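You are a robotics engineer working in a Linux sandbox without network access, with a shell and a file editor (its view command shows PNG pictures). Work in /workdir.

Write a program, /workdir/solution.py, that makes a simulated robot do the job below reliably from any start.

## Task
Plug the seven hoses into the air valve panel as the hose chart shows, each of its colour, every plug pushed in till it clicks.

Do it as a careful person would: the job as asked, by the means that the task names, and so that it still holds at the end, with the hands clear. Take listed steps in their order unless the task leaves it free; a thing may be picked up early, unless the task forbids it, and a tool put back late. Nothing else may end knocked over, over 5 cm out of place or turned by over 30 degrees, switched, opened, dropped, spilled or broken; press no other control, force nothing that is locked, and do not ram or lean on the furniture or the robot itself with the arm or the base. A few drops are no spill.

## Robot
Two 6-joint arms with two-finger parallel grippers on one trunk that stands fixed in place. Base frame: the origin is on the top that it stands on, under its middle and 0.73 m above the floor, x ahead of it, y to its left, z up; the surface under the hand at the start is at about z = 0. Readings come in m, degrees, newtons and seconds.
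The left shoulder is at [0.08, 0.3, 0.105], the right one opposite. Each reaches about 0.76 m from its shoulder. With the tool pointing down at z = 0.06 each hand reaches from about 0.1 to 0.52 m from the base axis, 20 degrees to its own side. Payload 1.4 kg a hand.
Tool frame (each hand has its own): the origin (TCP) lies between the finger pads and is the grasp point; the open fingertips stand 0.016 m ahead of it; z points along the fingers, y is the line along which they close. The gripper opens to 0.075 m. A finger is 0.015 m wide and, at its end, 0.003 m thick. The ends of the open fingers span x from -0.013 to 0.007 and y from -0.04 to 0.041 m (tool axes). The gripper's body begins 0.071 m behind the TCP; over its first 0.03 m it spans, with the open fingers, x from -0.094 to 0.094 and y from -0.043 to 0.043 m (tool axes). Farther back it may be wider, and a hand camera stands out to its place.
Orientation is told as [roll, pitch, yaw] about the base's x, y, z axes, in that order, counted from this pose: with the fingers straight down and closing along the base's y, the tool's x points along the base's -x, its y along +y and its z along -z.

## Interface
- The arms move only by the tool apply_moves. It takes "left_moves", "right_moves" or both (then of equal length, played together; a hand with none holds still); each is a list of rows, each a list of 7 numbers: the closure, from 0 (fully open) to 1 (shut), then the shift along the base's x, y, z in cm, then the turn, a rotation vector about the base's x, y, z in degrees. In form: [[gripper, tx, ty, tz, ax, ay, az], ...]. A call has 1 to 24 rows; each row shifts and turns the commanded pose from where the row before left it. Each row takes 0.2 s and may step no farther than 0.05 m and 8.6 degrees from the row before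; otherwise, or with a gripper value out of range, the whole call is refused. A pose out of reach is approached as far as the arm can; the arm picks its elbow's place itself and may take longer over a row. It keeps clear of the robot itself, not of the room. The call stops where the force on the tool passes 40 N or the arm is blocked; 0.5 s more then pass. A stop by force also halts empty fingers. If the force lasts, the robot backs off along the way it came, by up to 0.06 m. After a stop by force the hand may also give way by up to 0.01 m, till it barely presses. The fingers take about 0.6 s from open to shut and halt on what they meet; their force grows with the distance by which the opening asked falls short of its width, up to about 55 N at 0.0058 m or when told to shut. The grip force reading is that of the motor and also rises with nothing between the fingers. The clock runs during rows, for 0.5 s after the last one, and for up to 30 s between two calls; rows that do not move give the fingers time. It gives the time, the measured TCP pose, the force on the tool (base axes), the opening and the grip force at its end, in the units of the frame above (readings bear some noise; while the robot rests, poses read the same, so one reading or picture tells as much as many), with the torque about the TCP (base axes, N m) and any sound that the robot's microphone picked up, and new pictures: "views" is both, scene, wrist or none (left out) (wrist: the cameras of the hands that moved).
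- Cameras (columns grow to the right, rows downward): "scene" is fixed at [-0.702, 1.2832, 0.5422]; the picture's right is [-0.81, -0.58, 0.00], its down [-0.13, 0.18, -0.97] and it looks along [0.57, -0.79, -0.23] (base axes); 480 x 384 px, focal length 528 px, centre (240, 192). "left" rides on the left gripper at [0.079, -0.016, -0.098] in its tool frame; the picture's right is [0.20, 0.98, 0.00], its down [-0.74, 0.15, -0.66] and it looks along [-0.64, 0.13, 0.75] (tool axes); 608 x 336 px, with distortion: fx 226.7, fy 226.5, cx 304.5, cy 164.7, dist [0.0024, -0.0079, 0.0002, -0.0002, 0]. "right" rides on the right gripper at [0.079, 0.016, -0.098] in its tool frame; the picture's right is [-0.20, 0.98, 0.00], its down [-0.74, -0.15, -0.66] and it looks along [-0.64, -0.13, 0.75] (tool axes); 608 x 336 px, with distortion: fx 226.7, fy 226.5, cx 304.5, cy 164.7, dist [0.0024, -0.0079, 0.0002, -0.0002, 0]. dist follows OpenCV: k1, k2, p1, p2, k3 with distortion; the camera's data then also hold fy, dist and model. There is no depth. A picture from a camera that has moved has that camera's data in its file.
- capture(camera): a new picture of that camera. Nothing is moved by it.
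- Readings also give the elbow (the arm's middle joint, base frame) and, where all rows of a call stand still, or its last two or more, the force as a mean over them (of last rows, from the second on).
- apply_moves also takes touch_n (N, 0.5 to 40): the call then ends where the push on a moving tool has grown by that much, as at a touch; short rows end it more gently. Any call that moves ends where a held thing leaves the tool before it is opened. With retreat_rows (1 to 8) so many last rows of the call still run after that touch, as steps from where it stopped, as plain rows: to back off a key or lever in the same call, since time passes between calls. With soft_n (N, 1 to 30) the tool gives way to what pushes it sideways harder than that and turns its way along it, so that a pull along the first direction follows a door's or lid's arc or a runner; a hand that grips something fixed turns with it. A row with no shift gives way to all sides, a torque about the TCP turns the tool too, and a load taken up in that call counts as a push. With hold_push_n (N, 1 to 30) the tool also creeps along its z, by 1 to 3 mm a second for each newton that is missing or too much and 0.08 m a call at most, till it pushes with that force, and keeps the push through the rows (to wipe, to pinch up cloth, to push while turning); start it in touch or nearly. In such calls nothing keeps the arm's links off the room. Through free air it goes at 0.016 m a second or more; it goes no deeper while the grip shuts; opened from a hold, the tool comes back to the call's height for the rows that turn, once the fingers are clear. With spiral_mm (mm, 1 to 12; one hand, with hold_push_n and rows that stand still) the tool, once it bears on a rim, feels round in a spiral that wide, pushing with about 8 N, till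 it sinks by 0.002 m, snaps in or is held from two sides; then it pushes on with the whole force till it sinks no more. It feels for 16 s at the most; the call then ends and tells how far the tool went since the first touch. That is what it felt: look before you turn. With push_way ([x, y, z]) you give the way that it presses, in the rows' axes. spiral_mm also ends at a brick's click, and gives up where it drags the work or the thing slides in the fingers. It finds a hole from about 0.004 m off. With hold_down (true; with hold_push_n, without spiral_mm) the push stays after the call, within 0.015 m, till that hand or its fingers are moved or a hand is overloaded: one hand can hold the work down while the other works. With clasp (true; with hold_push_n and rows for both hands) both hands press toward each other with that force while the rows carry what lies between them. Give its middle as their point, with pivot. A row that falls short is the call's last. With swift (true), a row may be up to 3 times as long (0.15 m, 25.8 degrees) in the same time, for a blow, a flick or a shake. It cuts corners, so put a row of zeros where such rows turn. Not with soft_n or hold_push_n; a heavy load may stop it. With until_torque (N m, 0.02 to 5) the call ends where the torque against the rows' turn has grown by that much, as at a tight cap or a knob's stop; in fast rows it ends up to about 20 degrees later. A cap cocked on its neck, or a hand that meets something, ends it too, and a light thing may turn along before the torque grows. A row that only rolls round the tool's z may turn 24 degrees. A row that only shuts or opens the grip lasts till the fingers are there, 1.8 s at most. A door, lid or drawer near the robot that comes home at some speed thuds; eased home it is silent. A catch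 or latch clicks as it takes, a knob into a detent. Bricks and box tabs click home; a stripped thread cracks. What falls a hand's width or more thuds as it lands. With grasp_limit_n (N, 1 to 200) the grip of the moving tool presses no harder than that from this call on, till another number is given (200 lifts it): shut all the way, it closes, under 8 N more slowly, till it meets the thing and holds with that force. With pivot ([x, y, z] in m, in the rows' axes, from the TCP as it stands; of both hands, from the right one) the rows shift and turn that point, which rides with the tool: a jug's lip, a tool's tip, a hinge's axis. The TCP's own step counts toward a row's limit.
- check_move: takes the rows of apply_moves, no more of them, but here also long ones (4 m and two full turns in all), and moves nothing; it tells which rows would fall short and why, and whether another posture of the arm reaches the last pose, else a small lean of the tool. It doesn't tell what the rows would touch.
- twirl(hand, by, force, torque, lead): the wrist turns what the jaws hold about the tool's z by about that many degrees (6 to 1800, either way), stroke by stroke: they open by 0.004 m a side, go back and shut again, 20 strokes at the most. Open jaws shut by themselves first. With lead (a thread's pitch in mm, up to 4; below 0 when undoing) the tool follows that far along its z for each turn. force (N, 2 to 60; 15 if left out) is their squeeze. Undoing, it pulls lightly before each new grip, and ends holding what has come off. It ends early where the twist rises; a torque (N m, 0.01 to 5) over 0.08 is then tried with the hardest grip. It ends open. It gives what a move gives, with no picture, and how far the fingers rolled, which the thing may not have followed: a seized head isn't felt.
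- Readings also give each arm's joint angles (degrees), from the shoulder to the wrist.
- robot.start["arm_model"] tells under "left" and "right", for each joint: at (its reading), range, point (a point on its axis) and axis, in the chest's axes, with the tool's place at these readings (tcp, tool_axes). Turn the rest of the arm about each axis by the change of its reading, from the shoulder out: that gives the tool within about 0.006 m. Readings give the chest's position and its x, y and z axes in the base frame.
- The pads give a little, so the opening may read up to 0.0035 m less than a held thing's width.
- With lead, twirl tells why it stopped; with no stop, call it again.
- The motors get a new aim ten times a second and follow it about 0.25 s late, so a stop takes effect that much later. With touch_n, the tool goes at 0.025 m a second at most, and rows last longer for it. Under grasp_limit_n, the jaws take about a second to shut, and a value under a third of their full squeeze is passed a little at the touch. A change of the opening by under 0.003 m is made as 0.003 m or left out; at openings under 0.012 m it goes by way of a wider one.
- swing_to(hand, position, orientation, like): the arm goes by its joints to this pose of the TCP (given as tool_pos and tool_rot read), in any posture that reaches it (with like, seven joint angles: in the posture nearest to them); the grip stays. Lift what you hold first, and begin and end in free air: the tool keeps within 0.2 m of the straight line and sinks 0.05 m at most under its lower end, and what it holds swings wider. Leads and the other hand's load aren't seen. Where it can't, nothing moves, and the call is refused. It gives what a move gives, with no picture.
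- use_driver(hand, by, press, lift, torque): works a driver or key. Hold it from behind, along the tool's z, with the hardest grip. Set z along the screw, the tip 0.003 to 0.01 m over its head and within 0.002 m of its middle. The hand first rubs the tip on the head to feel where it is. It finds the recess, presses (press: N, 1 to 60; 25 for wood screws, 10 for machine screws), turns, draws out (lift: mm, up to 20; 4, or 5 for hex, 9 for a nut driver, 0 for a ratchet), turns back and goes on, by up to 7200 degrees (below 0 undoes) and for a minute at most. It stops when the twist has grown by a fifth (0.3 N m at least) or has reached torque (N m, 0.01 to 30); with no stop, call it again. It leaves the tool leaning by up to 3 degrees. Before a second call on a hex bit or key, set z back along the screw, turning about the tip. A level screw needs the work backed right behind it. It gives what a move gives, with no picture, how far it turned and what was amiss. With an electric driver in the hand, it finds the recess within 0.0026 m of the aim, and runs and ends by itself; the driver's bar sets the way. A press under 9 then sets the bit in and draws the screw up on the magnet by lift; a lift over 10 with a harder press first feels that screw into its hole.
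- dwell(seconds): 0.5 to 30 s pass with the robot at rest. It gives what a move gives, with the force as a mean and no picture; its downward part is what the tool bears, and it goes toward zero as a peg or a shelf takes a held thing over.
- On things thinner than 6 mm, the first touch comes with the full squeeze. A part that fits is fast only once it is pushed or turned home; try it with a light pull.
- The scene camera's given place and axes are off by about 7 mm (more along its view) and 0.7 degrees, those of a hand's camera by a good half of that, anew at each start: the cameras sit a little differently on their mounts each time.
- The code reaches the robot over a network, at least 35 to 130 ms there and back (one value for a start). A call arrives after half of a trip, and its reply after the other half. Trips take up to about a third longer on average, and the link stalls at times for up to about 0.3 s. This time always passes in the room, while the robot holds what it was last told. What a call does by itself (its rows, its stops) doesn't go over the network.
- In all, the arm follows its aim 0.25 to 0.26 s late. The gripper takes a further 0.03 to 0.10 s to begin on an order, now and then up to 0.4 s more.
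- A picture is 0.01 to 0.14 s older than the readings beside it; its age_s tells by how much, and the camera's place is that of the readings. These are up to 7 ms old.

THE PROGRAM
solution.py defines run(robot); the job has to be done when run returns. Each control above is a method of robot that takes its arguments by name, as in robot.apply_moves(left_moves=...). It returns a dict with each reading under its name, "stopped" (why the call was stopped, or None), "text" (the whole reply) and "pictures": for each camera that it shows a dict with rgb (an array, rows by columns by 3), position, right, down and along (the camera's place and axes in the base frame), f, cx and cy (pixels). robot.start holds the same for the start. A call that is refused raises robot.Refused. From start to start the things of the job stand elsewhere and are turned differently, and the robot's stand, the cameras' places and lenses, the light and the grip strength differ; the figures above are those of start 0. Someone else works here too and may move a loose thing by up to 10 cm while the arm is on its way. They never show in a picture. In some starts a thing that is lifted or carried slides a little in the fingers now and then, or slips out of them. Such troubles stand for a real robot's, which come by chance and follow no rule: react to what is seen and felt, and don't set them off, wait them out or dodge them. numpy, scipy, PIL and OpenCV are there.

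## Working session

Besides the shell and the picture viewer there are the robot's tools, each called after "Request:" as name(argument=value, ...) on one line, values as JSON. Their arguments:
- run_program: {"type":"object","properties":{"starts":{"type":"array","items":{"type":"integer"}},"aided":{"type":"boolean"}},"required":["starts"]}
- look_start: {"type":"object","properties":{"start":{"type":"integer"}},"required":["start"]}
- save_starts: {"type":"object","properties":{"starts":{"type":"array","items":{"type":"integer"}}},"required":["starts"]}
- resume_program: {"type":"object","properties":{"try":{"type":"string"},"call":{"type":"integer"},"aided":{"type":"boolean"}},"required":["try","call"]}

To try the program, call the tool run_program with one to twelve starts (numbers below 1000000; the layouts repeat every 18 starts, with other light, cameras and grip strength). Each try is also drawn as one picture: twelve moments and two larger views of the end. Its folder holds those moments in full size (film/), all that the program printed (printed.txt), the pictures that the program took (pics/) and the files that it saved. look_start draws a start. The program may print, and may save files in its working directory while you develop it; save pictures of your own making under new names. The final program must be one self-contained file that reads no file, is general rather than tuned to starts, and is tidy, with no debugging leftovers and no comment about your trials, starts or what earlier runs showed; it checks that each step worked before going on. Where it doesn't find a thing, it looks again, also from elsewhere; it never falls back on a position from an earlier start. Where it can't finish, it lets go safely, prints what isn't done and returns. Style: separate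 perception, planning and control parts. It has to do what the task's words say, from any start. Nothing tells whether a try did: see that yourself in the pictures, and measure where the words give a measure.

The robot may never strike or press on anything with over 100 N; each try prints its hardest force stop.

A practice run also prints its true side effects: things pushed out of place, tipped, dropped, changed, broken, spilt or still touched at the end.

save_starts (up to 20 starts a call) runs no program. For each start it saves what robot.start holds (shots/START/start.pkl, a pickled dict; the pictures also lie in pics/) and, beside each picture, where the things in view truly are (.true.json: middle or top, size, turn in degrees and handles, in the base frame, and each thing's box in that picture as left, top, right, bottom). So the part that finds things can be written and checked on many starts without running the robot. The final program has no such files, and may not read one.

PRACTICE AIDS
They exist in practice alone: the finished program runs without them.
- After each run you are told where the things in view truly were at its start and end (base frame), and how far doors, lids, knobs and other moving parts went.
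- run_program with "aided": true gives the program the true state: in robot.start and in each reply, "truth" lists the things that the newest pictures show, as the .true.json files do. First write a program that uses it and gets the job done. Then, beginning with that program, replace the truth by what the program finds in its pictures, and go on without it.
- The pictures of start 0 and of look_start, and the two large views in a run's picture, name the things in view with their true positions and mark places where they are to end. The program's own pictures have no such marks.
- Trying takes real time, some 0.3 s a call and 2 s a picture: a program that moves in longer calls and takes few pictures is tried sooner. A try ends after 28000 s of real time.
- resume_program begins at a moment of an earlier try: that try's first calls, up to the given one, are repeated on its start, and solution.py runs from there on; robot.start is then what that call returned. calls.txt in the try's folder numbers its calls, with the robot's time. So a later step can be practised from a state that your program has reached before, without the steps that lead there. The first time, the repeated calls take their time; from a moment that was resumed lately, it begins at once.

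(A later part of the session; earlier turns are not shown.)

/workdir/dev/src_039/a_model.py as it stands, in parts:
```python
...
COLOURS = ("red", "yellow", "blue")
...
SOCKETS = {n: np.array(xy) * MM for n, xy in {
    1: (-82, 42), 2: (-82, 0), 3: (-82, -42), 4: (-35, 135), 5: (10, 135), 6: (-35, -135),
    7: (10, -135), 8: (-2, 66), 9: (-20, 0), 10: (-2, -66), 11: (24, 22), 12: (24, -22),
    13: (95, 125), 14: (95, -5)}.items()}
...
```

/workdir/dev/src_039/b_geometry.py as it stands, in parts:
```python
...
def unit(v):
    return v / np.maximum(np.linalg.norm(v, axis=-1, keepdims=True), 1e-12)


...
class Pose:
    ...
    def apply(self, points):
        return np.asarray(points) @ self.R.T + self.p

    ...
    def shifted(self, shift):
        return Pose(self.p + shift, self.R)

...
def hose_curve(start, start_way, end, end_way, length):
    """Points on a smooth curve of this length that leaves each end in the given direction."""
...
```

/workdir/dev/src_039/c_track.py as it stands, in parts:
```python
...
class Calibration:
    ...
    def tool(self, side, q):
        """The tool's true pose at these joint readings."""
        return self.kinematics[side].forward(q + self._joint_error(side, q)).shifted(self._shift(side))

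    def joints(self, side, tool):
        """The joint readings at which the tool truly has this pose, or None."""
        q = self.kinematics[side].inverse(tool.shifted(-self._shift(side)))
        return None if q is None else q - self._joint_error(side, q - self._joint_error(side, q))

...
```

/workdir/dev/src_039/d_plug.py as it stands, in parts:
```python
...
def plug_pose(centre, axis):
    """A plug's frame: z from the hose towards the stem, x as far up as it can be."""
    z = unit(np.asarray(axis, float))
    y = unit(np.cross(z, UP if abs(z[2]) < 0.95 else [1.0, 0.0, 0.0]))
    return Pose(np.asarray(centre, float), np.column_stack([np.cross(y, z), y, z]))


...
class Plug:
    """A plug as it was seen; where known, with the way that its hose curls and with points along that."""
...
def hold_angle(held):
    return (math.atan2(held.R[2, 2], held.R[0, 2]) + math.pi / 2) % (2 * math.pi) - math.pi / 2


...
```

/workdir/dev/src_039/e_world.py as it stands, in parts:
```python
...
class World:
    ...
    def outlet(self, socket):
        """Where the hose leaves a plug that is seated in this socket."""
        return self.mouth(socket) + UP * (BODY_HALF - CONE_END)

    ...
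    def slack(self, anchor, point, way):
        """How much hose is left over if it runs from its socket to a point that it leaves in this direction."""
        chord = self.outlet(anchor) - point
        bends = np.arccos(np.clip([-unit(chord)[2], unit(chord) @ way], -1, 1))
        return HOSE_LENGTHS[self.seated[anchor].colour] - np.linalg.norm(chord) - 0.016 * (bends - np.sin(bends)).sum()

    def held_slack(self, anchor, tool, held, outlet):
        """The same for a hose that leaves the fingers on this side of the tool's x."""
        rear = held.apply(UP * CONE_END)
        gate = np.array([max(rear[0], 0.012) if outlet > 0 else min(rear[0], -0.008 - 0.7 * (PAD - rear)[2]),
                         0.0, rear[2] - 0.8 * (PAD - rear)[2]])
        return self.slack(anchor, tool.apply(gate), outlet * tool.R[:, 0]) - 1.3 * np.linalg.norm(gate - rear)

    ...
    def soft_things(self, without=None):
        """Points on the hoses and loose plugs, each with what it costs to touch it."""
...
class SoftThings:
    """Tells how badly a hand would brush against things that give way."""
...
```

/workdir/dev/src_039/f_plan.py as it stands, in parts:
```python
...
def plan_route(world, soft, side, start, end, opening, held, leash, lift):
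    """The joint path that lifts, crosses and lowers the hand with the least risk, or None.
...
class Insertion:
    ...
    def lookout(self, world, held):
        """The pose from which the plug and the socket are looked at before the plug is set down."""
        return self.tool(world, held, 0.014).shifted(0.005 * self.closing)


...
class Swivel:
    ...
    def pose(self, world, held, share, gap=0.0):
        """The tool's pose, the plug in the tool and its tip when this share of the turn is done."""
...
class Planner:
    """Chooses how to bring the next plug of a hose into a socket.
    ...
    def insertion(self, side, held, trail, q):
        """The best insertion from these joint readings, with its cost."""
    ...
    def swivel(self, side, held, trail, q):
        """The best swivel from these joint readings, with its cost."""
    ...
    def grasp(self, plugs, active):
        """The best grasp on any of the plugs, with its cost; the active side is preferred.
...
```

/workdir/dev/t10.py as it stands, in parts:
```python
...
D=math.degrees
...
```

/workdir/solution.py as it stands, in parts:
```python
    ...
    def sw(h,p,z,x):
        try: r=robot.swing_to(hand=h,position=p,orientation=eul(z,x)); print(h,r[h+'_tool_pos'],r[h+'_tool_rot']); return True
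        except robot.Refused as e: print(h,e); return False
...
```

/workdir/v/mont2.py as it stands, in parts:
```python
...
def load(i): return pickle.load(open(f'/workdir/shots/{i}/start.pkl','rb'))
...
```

View /workdir/v/a.png

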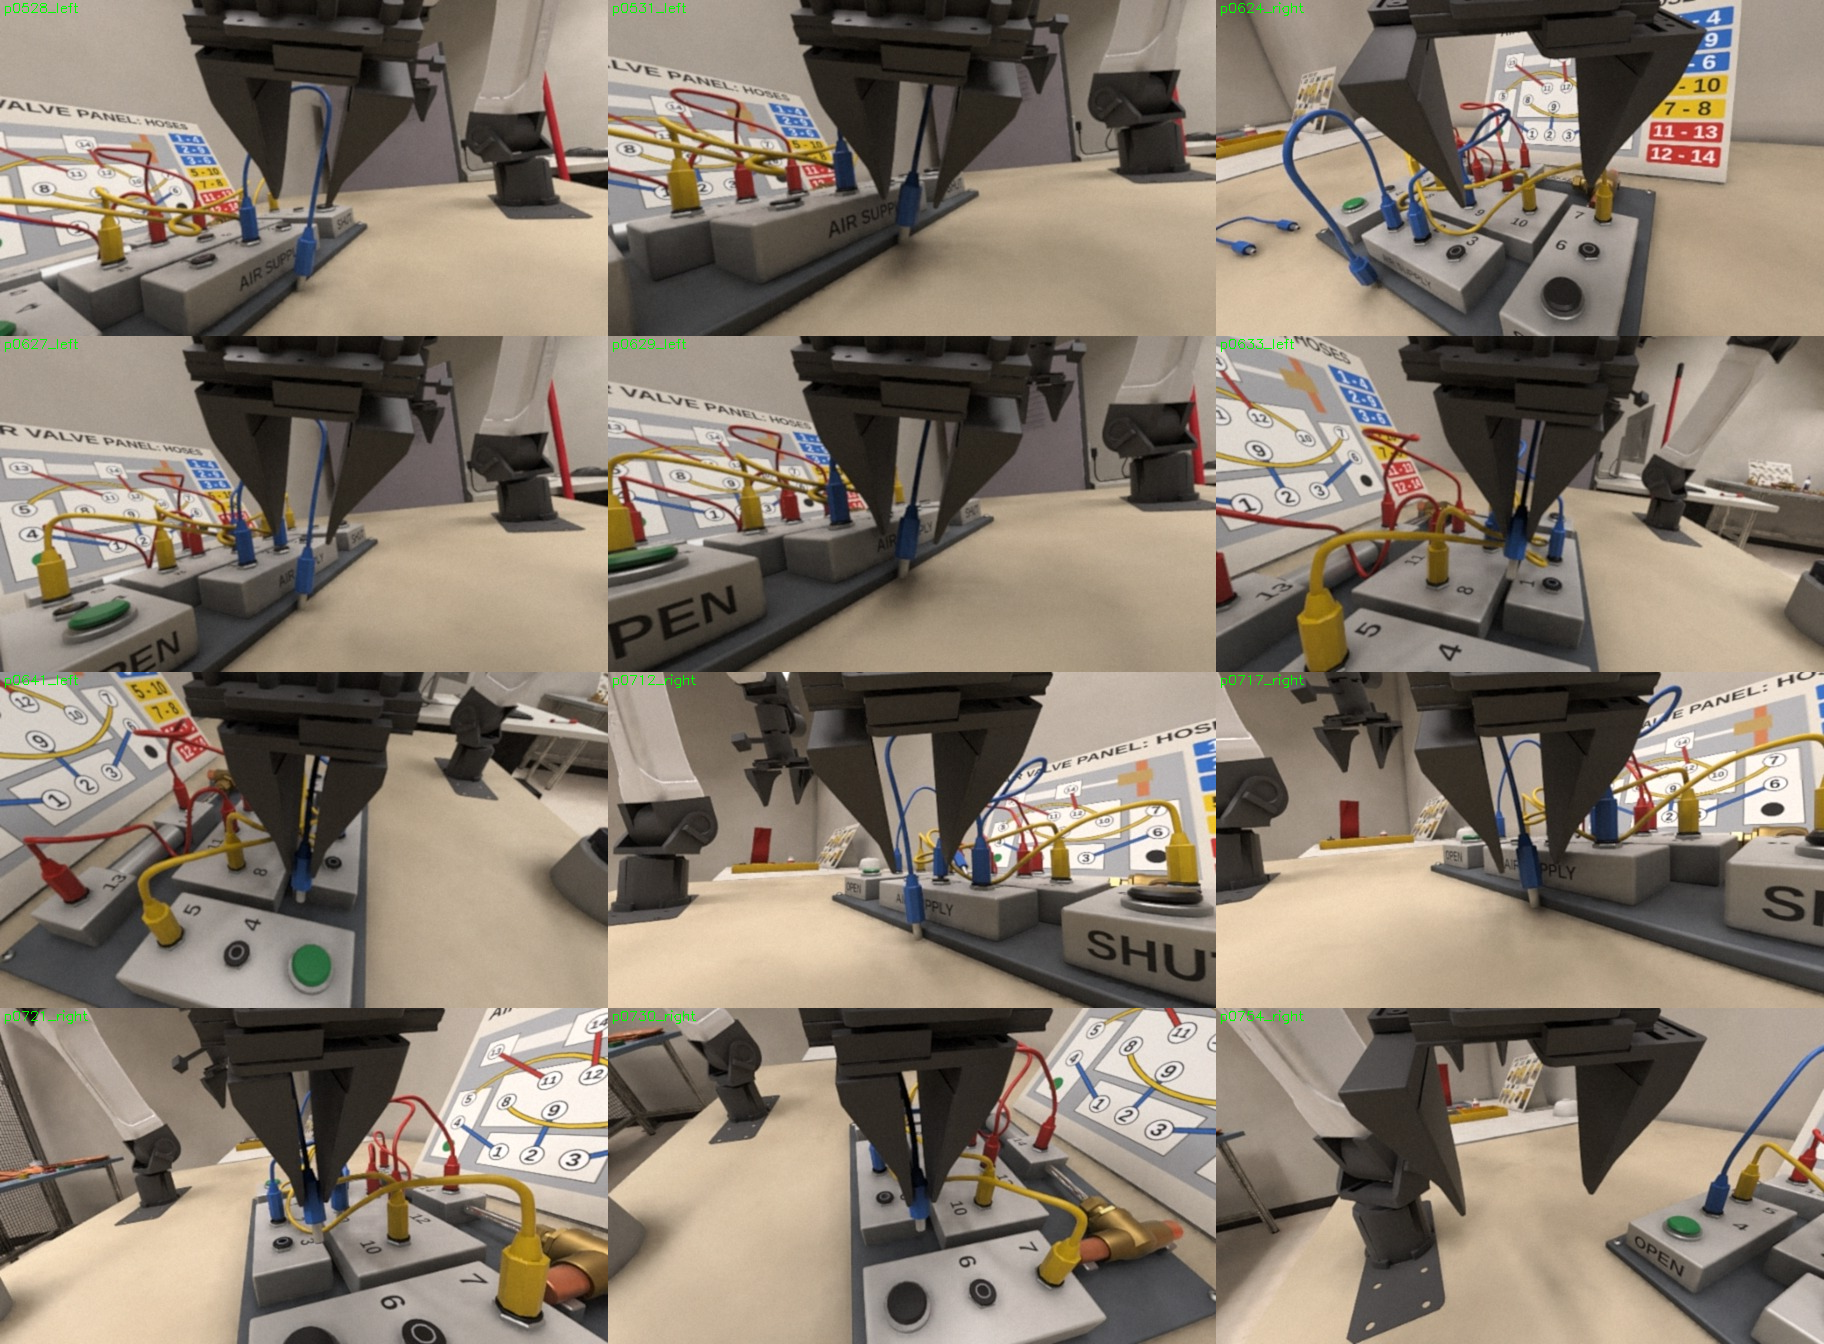

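```bash
cd /workdir && python3 dev/att.py 039 90 93 94 95 97 99 100 101 103 105 | grep -E "==| b[0-9]" | grep -v -E " 1 [lr] .*OK$" | cut -c1-200
```

```text
== 039_start90 ['END sim 1388 real 4077 pics 164']
 544 t 854 b2-9 2 l z25 tilt 20 phi  20 lean 52 side  9 c  5.5 gap 11 |20 N55>70 20 FAIL measure_held: plug has slipped out
 571 t 909 b2-9 2 l z28 tilt 44 phi  20 lean 38 side 22 c  6.7 gap 17 |19 N55>70 19 75 I9 75. 72.... OK
 676 t1079 b1-4 2 l z 9 tilt 76 phi 170 lean  6 side  4 c  2.8 gap 43 |170 W25>80 170 FAIL stand_up: plug did not turn between the 
 707 t1146 b1-4 2 l z12 tilt 93 phi  10 lean 14 side  5 c  4.3 gap  9 |13 W25>90 13 ? 109 W70>80 ? 109 65 I4 65. 63.. OK
 762 t1229 b3-6 1 r z 7 tilt 89 phi 170 lean 10 side  4 c  5.0 gap -1 FAIL take: blue plug is no longer where i
 807 t1306 b3-6 2 r z26 tilt  0 phi  40 lean 45 side  1 c  3.4 gap 10 |33 N55>80 33 81 I3 80. 78.. OK
== 039_start93 ['END sim 1422 real 4239 pics 170']
== 039_start94 ['END sim 1291 real 3550 pics 150']
 517 t 864 b2-9 2 l z15 tilt 61 phi 170 lean 38 side 31 c  5.4 gap  9 |167 W25>90 167 92 I9 91. 92.... OK
 604 t1019 b1-4 2 l z26 tilt 16 phi  40 lean 50 side 16 c  3.7 gap  8 |41 N70>80 41 FAIL stand_up: plug did not turn between the 
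 633 t1080 b1-4 2 l z26 tilt  8 phi  50 lean 39 side  9 c  2.7 gap 10 |47 N70>80 47 78 I4 78. 78.. OK
 704 t1204 b3-6 2 r z26 tilt  0 phi  40 lean 50 side  0 c  4.4 gap  6 |41 N70>80 41 82 I6 84. 82.. OK
== 039_start95 ['END sim 1681 real 4448 pics 214']
 454 t 776 b2-9 2 l z26 tilt  0 phi  40 lean 47 side  0 c  3.4 gap 13 |42 N55>80 42 71 I9 73. 72.. OK
 541 t 915 b1-4 2 l z25 tilt 27 phi  30 lean 57 side 26 c  3.3 gap 22 |35 N55>80 35 66 W55>90 FAIL run: left arm was held up
 573 t 984 b1-4 2 l z39 tilt 90 phi   0 lean 18 side 18 c  3.5 gap 16 |1 W25>90 1 83 I1 84. 83. 83 82. 82. 82.. OK
 664 t1133 b3-6 2 l z25 tilt 24 phi  30 lean 48 side 19 c  3.8 gap 14 |27 N55>80 27 82 I6 79. 80.. OK
== 039_start97 ['END sim 1226 real 3795 pics 144']
 530 t 824 b2-9 2 l z24 tilt 31 phi  40 lean 52 side 30 c  4.9 gap 10 |43 N55>90 43 81 I9 81. 79.. OK
 607 t 955 b1-4 2 l z33 tilt 14 phi  30 lean 51 side 10 c  3.0 gap 11 |40 N70>80 40 ? 90 I4 68 replan I4 69. 65 67. 68... OK
 704 t1129 b3-6 2 r z26 tilt 14 phi  90 lean 13 side  2 c  3.0 gap  7 FAIL take: blue plug is no longer where i
 712 t1148 b3-6 2 r z15 tilt 62 phi  10 lean 26 side 18 c  4.7 gap 12 |9 N55>70 9 73 I6 72. 70.. OK
== 039_start99 ['END sim 1190 real 3456 pics 144']
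 490 t 802 b2-9 2 r z24 tilt 30 phi 110 lean 37 side 30 c  8.7 gap  9 FAIL take: blue plug has moved
 509 t 844 b2-9 2 r z25 tilt 23 phi  30 lean 51 side 19 c  4.6 gap 11 |29 N55>90 29 94 I9 94. 92.. OK
 588 t 976 b1-4 2 l z25 tilt 23 phi  30 lean 50 side 19 c  3.1 gap 22 |33 N70>70 33 64 I4 64. 63.. OK
 667 t1107 b3-6 2 r z20 tilt 48 phi  40 lean 56 side 46 c  4.3 gap  9 |40 N70>80 40 80 I6 80. 81.. OK
== 039_start100 ['END sim 1357 real 3872 pics 174']
 490 t 835 b2-9 2 r z25 tilt 26 phi  30 lean 39 side 12 c  4.9 gap 18 |25 N55>70 25 57 N70>70 57 58 N55>90 58 74 I9 75. 72.. OK
 597 t1003 b1-4 2 r z17 tilt 65 phi  20 lean 24 side 23 c  3.1 gap 16 |19 N55>70 19 63 I4 59. 57........ 56. 59... OK
 719 t1178 b3-6  FAIL plug_in: other plug of the hose in sock
 741 t1227 b3-6 U r from 6 phi 70 lean 20 I6 70. 70...... OK
 780 t1283 b3-6 2 r z10 tilt 74 phi  20 lean  4 side  1 c  3.0 gap 16 |19 W25>90 19 94 I3 93. ? 95. ? 94.. OK
== 039_start101 ['END sim 1388 real 3676 pics 174']
 482 t 760 b2-9 2 r z26 tilt 18 phi  30 lean 52 side 14 c  4.4 gap 21 |41 N55>90 41 FAIL measure_held: plug does not sit well in the 
 517 t 831 b2-9 2 r z 9 tilt 76 phi 150 lean 17 side  6 c  4.9 gap 17 |124 N55>90 124 84 I9 85. 88.. OK
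 555 t 890 b1-4 1 r z 6 tilt 90 phi   0 lean  4 side  4 c  4.9 gap -1 |1 W25>80 1 82 I1 82. 81.. OK FAIL travel: ree way for the right hand
 593 t 963 b1-4 2 l z 9 tilt 76 phi 170 lean  5 side  2 c  2.8 gap 35 |171 W25>80 171 FAIL stand_up: plug did not turn between the 
 619 t1022 b1-4 2 r z 8 tilt100 phi 170 lean 21 side  6 c  8.4 gap -2 FAIL take: blue plug keeps moving away
 645 t1071 b1-4 2 l z 8 tilt 97 phi  30 lean 37 side  0 c  7.3 gap  6 FAIL take: fingers did not get down to th
 669 t1114 b1-4 U r from 1 phi 80 lean 10 I4 80. 80.. OK
 696 t1166 b1-4 2 r z 7 tilt 89 phi -10 lean 21 side 17 c  5.1 gap 18 |-10 W25>80 -10 85 I1 85. 85... OK
 748 t1237 b3-6 1 r z 7 tilt 90 phi 170 lean 10 side  1 c  4.6 gap -1 FAIL take: blue plug is no longer where i
 791 t1311 b3-6 2 r z25 tilt 24 phi 150 lean 44 side 15 c  7.7 gap 19 |148 W40>80 148 82 I3 82.. 84.. OK
== 039_start103 ['END sim 1777 real 4748 pics 235']
 703 t1150 b2-9 2 l z24 tilt 27 phi  30 lean 37 side 12 c  3.8 gap 18 |26 N55>70 26 66 I9 65. 65. 64.. OK
 748 t1221 b1-4 1 l z 7 tilt 90 phi   0 lean  2 side  2 c 10.7 gap -1 FAIL take: blue plug is no longer where i
 753 t1239 b1-4 1 l z12 tilt 89 phi   0 lean 21 side 21 c 13.0 gap -1 FAIL take: fingers did not close on the p
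 767 t1270 b1-4 1 l z14 tilt 91 phi   0 lean 13 side 13 c 12.2 gap -1 FAIL take: fingers did not close on the p
 823 t1365 b1-4 2 l z26 tilt 14 phi 100 lean 22 side  7 c  7.8 gap  3 |99 N70>80 100 84 I1 ? 82. ? 83.. OK
 869 t1442 b1-4 U l from 3 phi 80 lean 10 I4 79. 80.. OK
 936 t1547 b3-6 2 r z23 tilt 37 phi  20 lean 33 side  1 c  3.1 gap 22 |20 N55>80 20 73 I6 74. 72.. 71. 69. 69 67.. 70.. 69. 70.... 70 FAIL insert: plug did not go into socket 6
1055 t1703 b3-6 2 l z20 tilt 47 phi  80 lean 40 side 29 c  2.4 gap 19 |80 I6 76. 76.. OK
== 039_start105 ['END sim 1961 real 5326 pics 243']
 480 t 825 b2-9 1 l z 6 tilt 91 phi 170 lean 11 side  3 c  4.8 gap -1 |169 W25>80 169 FAIL stand_up: plug did not turn between the 
 546 t 939 b2-9 2 l z20 tilt 46 phi  30 lean 21 side 14 c  3.0 gap 14 |26 N55>80 26 66 I9 67. 67.. OK
 687 t1140 b1-4 2 l z24 tilt 28 phi  40 lean 50 side 28 c  2.6 gap 10 FAIL run: left arm was held up
 701 t1175 b1-4 2 l z24 tilt 30 phi  20 lean 42 side  8 c  4.6 gap 11 |18 N55>80 18 72 I4 75. 71.. OK
 776 t1296 b3-6 2 l z26 tilt 16 phi 110 lean 30 side 14 c  6.7 gap 11 |110 N55>80 ? 115 84 N70>70 85 84 N70>70 84 83 FAIL plug_in: plug could not be brought upri
 841 t1410 b3-6 2 r z23 tilt 34 phi  20 lean 42 side 16 c  4.6 gap 11 |19 N55>80 19 71 I6 71. 70.. OK
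```

```bash
cd /workdir && cat dev/t10.py | cut -c1-220
```

```text
exec(open('dev/lib.py').read())
PL=pickle.load(open('dev/plugs.pkl','rb'))
D=math.degrees
def step(w,hose,plugs,anchor,tag):
    cal=w.calibration; t=time.time(); P=Planner(w,hose,0)
    cost,g=P.grasp(plugs,None)
    if g is None: print('   ',tag,hose,'NONE',[p.pose.p.round(2) for p in plugs]); return
    touch=0 if g.plug.hose is None else SoftThings([(g.plug.hose,1.0)]).cost(g.side,g.tool,g.opening)
    o=w.partner(g.plug); w.forget(g.plug,o); P=Planner(w,hose,0)
    q=cal.joints(g.side,g.tool); c2,sw=P.swivel(g.side,g.held,g.trail,q); c3,ins=P.insertion(g.side,g.held,g.trail,q); held=g.held; ws=''; ol=g.trail.outlet
    if c2<c3:
        tool,held,tip=sw.pose(w,g.held,1.0); q=cal.joints(g.side,tool); c3,ins=P.insertion(g.side,held,g.trail,q)
        ws='| %s %.0f>%.0f'%('W%s'%(sw.spot.place*1000).round().astype(int),D(sw.slope),D(sw.angle))
        if anchor: ws+=' sl %.0f %.0f'%(1000*w.held_slack(anchor,*sw.pose(w,g.held,0)[:2],ol),1000*w.held_slack(anchor,tool,held,ol))
    if ins is None: print('   ',tag,hose,'NOINS %.1f'%cost); return
    if V or cost>(9 if anchor else 14):
        land='' if ins.landing is None else 'curl %s land %.0f'%(ins.curl,np.angle(complex(*(ins.landing-w.mouth(ins.socket))[:2]),deg=True)%360)
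        print('   ',tag,hose.colour[0],'%.1f'%cost,g.side[0],'phi %.0f lean %.0f'%(D(hold_angle(g.held)),D(math.acos(-g.tool.R[2,2]))),'o%.0f touch %.1f'%(g.opening*1000,touch) if anchor else '',ws,'| ins',ins.socket,'%.
    w.seated[ins.socket]=hose
    return ins
V=sys.argv[1]=='v'
if sys.argv[0].endswith('t10.py'):
  for s in map(int,sys.argv[3:]):
    st,cal,W,T=calibrated(s); w=World(cal)
    dots=[d for v in W for d in find_chart_dots(v,cal.panel)]
    w.dot=np.median(dots,0) if dots else None
    w.plugs=[Plug(c,Pose(p,R)) for c,p,R in PL[s]]
    print('==',s,cal.panel.p[:2])
    for hose in CHART:
        if hose.colour[0] in sys.argv[2]:
          ins=step(w,hose,w.loose(hose.colour),None,'1')
          if ins is not None and ins.landing is not None:
            way=unit((ins.landing-w.mouth(ins.socket))*(1,1,0))
            p=Plug(hose.colour,plug_pose(ins.landing,way-0.25*UP) if hose.colour!='blue' else plug_pose(ins.landing+0.016*UP,-UP))
            p.hose=hose_curve(w.outlet(ins.socket),UP,p.rear,-p.axis,HOSE_LENGTHS[hose.colour])
            step(w,hose,[p],ins.socket,'2')
            if ins.socket not in hose.sockets and len(w.ends(hose))==2:
                del w.seated[ins.socket]
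                step(w,hose,[Plug(hose.colour,w.seat(ins.socket))],w.ends(hose)[0],'3')
        else:
            pr=[p for p in w.pairs() if p[0].colour==hose.colour]
            if pr: w.forget(*pr[0])
        for n in w.ends(hose): del w.seated[n]
        for n in hose.sockets: w.seated[n]=hose
```

```bash
cd /workdir && cat > dev/t44.py <<'EOF'
# t44.py RUN CK ANCHOR colour x y z ax ay az : route after a second take
__name__='<run_path>'; import sys; ARGS=sys.argv[1:]; sys.argv=['x','v']; exec(open('/workdir/dev/t10.py').read())
def case(run,ck,anchor,p,ax):
    job=pickle.load(open('/workdir/runs/%s/ck_%d.pkl'%(run,ck),'rb')); w=job.world; hose=w.seated[anchor]; cal=w.calibration
    pl=Plug(hose.colour,plug_pose(np.array(p)*MM,unit(np.array(ax,float))))
    pl.hose=hose_curve(w.outlet(anchor),UP,pl.rear,-pl.axis,HOSE_LENGTHS[hose.colour])
    P=Planner(w,hose,0); cost,g=P.grasp([pl],None); P=Planner(w,hose,0)
    q=cal.joints(g.side,g.tool.shifted(0.04*UP)); c2,sw=P.swivel(g.side,g.held,g.trail,q); c3,ins=P.insertion(g.side,g.held,g.trail,q)
    goal=sw.pose(w,g.held,0,0.008)[0].shifted(0.025*UP) if c2<c3 else ins.lookout(w,g.held)
    print(run,ck,g.side,'cost %.1f phi %.0f lean %.0f'%(cost,D(hold_angle(g.held)),D(math.acos(-g.tool.R[2,2]))),g.trail,(goal.p*1000).round())
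    path=plan_route(w,SoftThings(w.soft_things()),g.side,q,cal.joints(g.side,goal),0.013,g.held,(anchor,g.trail.outlet),0.0)
    heel=np.array([-0.06,0,-0.055])
    T=[cal.tool(g.side,x) for x in [q]+path]
    print(' z',[round(t.p[2]*1000) for t in T]); print(' slack',[round(1000*w.held_slack(anchor,t,g.held,g.trail.outlet)) for t in T])
    print(' heel slack',[round(1000*(w.slack(anchor,t.apply(heel),-t.R[:,0])-np.linalg.norm(heel-g.held.apply(UP*CONE_END)))) for t in T])
case('039_start91',518,2,(239,12,26),(2.4,1.5,-9.6))
case('039_start91',617,1,(240,47,26),(2.2,1.9,-9.6))
case('039_start91',702,3,(242,6,26),(1.1,-0.1,-9.9))
EOF
python3 dev/t44.py
```

```text
039_start91 518 left cost 5.5 phi 40 lean 54 Trail(outlet=-1, curl=None) [304.  93.  79.]
 z [80, 98, 117, 136, 133, 130, 129, 128, 127, 128, 129, 132, 106, 79]
 slack [146, 135, 120, 104, 116, 127, 135, 141, 141, 138, 131, 122, 139, 147]
 heel slack [18, 2, -14, -31, -21, -11, -1, 6, 12, 14, 14, 10, 36, 61]
039_start91 617 left cost 4.1 phi 40 lean 54 Trail(outlet=-1, curl=None) [304. 103.  82.]
 z [80, 103, 127, 151, 175, 171, 168, 166, 165, 164, 164, 166, 169, 173, 143, 112, 82]
 slack [145, 130, 110, 89, 67, 77, 86, 93, 99, 102, 102, 100, 96, 88, 118, 147, 170]
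 heel slack [17, -3, -24, -46, -68, -59, -51, -43, -38, -34, -32, -34, -38, -45, -15, 15, 46]
039_start91 702 right cost 3.9 phi 40 lean 55 Trail(outlet=-1, curl=None) [305. -62.  82.]
 z [80, 104, 129, 154, 180, 176, 172, 169, 167, 165, 165, 165, 166, 167, 170, 173, 143, 112, 82]
 slack [147, 131, 109, 86, 62, 70, 78, 85, 91, 95, 99, 100, 100, 98, 94, 89, 118, 147, 170]
 heel slack [23, 1, -23, -47, -72, -65, -58, -51, -46, -41, -38, -35, -35, -36, -40, -45, -15, 15, 46]
```

```bash
cd /workdir && cat > dev/t45.py <<'EOF'
import re,glob,sys,math,numpy as np
exec(open('/workdir/src/a_model.py').read())
rows=[]
for d in sorted(glob.glob('/workdir/runs/03[6-9]_start*')+glob.glob('/workdir/runs/04[4-9]_start*')):
    try: L=open(d+'/dev.txt').read().split('\n')
    except: continue
    seated={}; 
    for i,l in enumerate(L):
        m=re.search(r"plug_in ==== \(Hose\(colour='(\w+)', sockets=\((\d+), (\d+)\)\), (\w+)",l)
        if m: col,hose,src=m[1],(int(m[2]),int(m[3])),m[4]; ol=None; un=False
        m=re.search(r"take [lr].* ol (-?\d)",l)
        if m: ol=int(m[1])
        m=re.search(r"unplug [lr]\w+ from (\d+).* h (-?\d+)",l)
        if m: un=(int(m[1]),int(m[2]))
        m=re.search(r"unplug -> ",l)
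        if m: seated.pop(un[0],None)
        m=re.search(r"socket (\d+) has come",l)
        m=re.search(r"inspect -> \[(.*)\]",l)
        if m: seated={k:v for k,v in seated.items() if str(k) in m[1].split(', ')}
        m=re.search(r"\] +insert (\d+) .* h (-?\d+) lean (\d+)",l)
        if m: sock,h,lean=int(m[1]),int(m[2]),int(m[3])
        if 'insert -> True' in l:
            a=[k for k,v in seated.items() if v==hose]
            if a:
                x=-np.array([math.cos(math.radians(h)),math.sin(math.radians(h))]); to=SOCKETS[a[0]]-SOCKETS[sock]
                if un:
                    x0=-np.array([math.cos(math.radians(un[1])),math.sin(math.radians(un[1]))]); ol=1 if x0@(SOCKETS[a[0]]-SOCKETS[un[0]])>0 else -1
                ang=math.degrees(math.atan2(x[0]*to[1]-x[1]*to[0],x@to))
                j=i+1
                while j<len(L) and 'travel ->' not in L[j]: j+=1
                bad=any('pop' in k or 'HELD' in k for k in L[i-2:j])
                rows.append((col,ol,abs(ang),bad,d[-11:],a[0],sock,round(ang)))
            seated[sock]=hose
for col in COLOURS:
  for ol in (1,-1):
    print(col,'outlet',ol,' '.join('%d%s'%(r[2],'!' if r[3] else '') for r in sorted(rows) if r[0]==col and r[1]==ol))
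print([r for r in rows if r[3]])
EOF
python3 dev/t45.py
```

```text
red outlet 1 1 1 5 7 7 10 10 12 14 16 19 19 19 22 24 26 30 31 33 34 35 38 42 47 60 61! 76 76 76 76! 85 91 118 129 144 147! 161! 178 178
red outlet -1 1 9 16 18 31 31 32 33 43 50 58 69 74 81 82 87 88 97 105 106 113 118 118 120 131 131 134 136 161 162 163 174 175 175 177
yellow outlet 1 15 16 17 18 19 41 49 50 73 76 77 77 78 78 79 79 81 83 91 92 92 93 96 104 130 164 176
yellow outlet -1 23 32 73 73 73 74 75 76 80 81 109 120 120 146 150 162
blue outlet 1 0 1 3 4 4 6 12 12 14 14! 14 16 19 20 29 48 49 77 90 91 91 108 134 134 150 150 154 169
blue outlet -1 10 52 57 58 77 80 82 83 87 90 91 92 94 95 126 127 146 150 151 158 158 164 164 169 170 170 170 170 171 171 171 171 172 172 173 175 178
[('blue', 1, 14.0, True, '036_start64', 2, 9, -14), ('red', 1, 61.53479190518829, True, '038_start77', 14, 12, -62), ('red', 1, 76.53479190518829, True, '038_start82', 12, 14, -77), ('red', 1, 147.4207123967945, True, '39_start103', 13, 11, 147), ('red', 1, 161.4207123967945, True, '39_start105', 13, 11, 161)]
```

```bash
cd /workdir && for s in 90 93 94 99 100 101 103 105; do grep -B9 -E "TROUBLE .*(did not turn|could not be turned)" runs/039_start$s/dev.txt | grep -E "stand_up [wi]|lean short|points_back|TROUBLE|STOP|measure_held" | cut -c1-170 | sed "s/^/$s /"; done
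```

```text
90 [224]  stand_up wall [107. 144.] sense 1 slope 14 end 60
90 [226]   measure_held -> p[-8.1  0.  13.9] phi 160 along -9.3 w 12.0 | truth d[-16. -51.   1.] tilt 1 (est 77) 
90 [238]   lean short [ 26.5   0.7 -32.1] [ 26.1   0.5 -32. ] [ 25.9   0.5 -31.9] [ 25.6   0.5 -31.8] [ 25.1   0.6 -31.7] [ 24.2   0.5 -30.8] grip 6.0 w 12.9
90 [241]   points_back -> True 
90 [241]   TROUBLE stand_up the plug did not turn between the fingers
90 [693]  stand_up wall [-105.  110.] sense 1 slope 25 end 80
90 [696]   measure_held -> p[-9.1  0.  11.8] phi 170 along -9.7 w 12.0 | truth d[-1. -1.  1.] tilt 66 (est 67) 
90 [700]   lean short [-8.2 -1.   0.1] grip 9.4 w 12.6
90 [703]   points_back -> True 
90 [703]   TROUBLE stand_up the plug did not turn between the fingers
93 [336]   STOP stopped in row 4 (right hand): the force on the tool changed by as muc
93 [339]  stand_up inner [  28. -152.] sense -1 slope 25 end 70
93 [341]   measure_held -> p[8.7 0.  9.6] phi 1 along -8.2 w 12.0 | truth d[-3. -2. -0.] tilt 68 (est 66) 
93 [350]   STOP stopped in row 2 (right hand): the held thing left the tool; the comma
93 [350]   lean short [ 9.  -0.4  5.1] [ 6.5 -0.2  5.4] [ 2.5 -0.5  4.6] [ 1.4 -0.7  4.3] [ 0.6 -0.8  4.3] [-25.3   1.5  -0.7] grip 0.3 w 0.0
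93 [351]   TROUBLE stand_up the plug could not be turned
93 [407]   STOP stopped in row 4 (right hand): the force on the tool changed by as muc
93 [410]  stand_up inner [ 46. -79.] sense -1 slope 55 end 70
93 [413]   measure_held -> p[10.3  0.  19.4] phi 31 along -13.0 w 11.7 | truth d[-3. -2.  2.] tilt 51 (est 36) 
93 [417]   STOP stopped in row 2 (right hand): the held thing left the tool; the comma
93 [417]   lean short [ 6.5 -0.9 -1.1] [-17.8   2.   -3.5] grip 0.1 w 0.0
93 [418]   TROUBLE stand_up the plug could not be turned
94 [617]  stand_up inner [-61. 100.] sense -1 slope 70 end 80
94 [619]   measure_held -> p[ 6.6  0.  15.1] phi 41 along -7.6 w 12.4 | truth d[-0. -0. -0.] tilt 23 (est 20) 
94 [626]   lean short [6.2 0.5 3.2] [4.1 0.1 4. ] [1.2 0.1 4.2] [ 0.2 -0.1  4.2] [-17.    3.1   4.5] grip 3.5 w 13.0
94 [629]   TROUBLE stand_up the plug did not turn between the fingers
99 [140]  stand_up wall [ 18. 162.] sense 1 slope 25 end 80
99 [142]   measure_held -> p[-10.8   0.   17. ] phi 170 along -12.2 w 11.7 | truth d[-2.  1. -2.] tilt 65 (est 65) 
99 [144]   STOP stopped in row 1 (left hand): the held thing left the tool; the comman
99 [145]   lean short [-10.4   4.4   5.9] grip 7.7 w 0.0
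99 [148]   points_back -> True 
99 [148]   TROUBLE stand_up the plug did not turn between the fingers
100 [170]   STOP stopped in row 3 (right hand): the force on the tool changed by as muc
100 [175]  stand_up wall [ 82. 144.] sense -1 slope 25 end 80
100 [177]   measure_held -> p[15.2  0.  11. ] phi -11 along -14.3 w 11.7  
100 [180]   STOP stopped in row 22 (right hand): the held thing left the tool; the comm
100 [180]   lean short [-9.6 -3.9  7.2] grip 2.9 w 0.0
100 [181]   TROUBLE stand_up the plug could not be turned
101 [606]  stand_up wall [-105.  110.] sense 1 slope 25 end 80
101 [609]   measure_held -> p[-10.8   0.   13.1] phi 171 along -11.6 w 12.7 | truth d[-4.  2.  3.] tilt 65 (est 65) 
101 [612]   lean short [-9.1 -0.6 -1.5] grip 8.5 w 13.4
101 [615]   points_back -> True 
101 [615]   TROUBLE stand_up the plug did not turn between the fingers
103 [611]   STOP stopped in row 3 (left hand): the force on the tool changed by as much
103 [613]  stand_up wall [-105. -152.] sense 1 slope 25 end 80
103 [615]   measure_held -> p[-12.4   0.   19.3] phi 171 along -14.2 w 12.5 | truth d[-7.  2. 13.] tilt 68 (est 65) 
103 [618]   lean short [-10.4  -3.5   0.9] grip 6.8 w 13.7
103 [621]   points_back -> True 
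103 [621]   TROUBLE stand_up the plug did not turn between the fingers
105 [492]  stand_up wall [-50. 162.] sense 1 slope 25 end 80
105 [494]   measure_held -> p[-9.2  0.  13.4] phi 169 along -10.0 w 11.8 | truth d[ 0.  3. -0.] tilt 66 (est 65) 
105 [497]   lean short [-7.9  3.1  3.8] grip 8.7 w 12.6
105 [500]   points_back -> True 
105 [500]   TROUBLE stand_up the plug did not turn between the fingers
```

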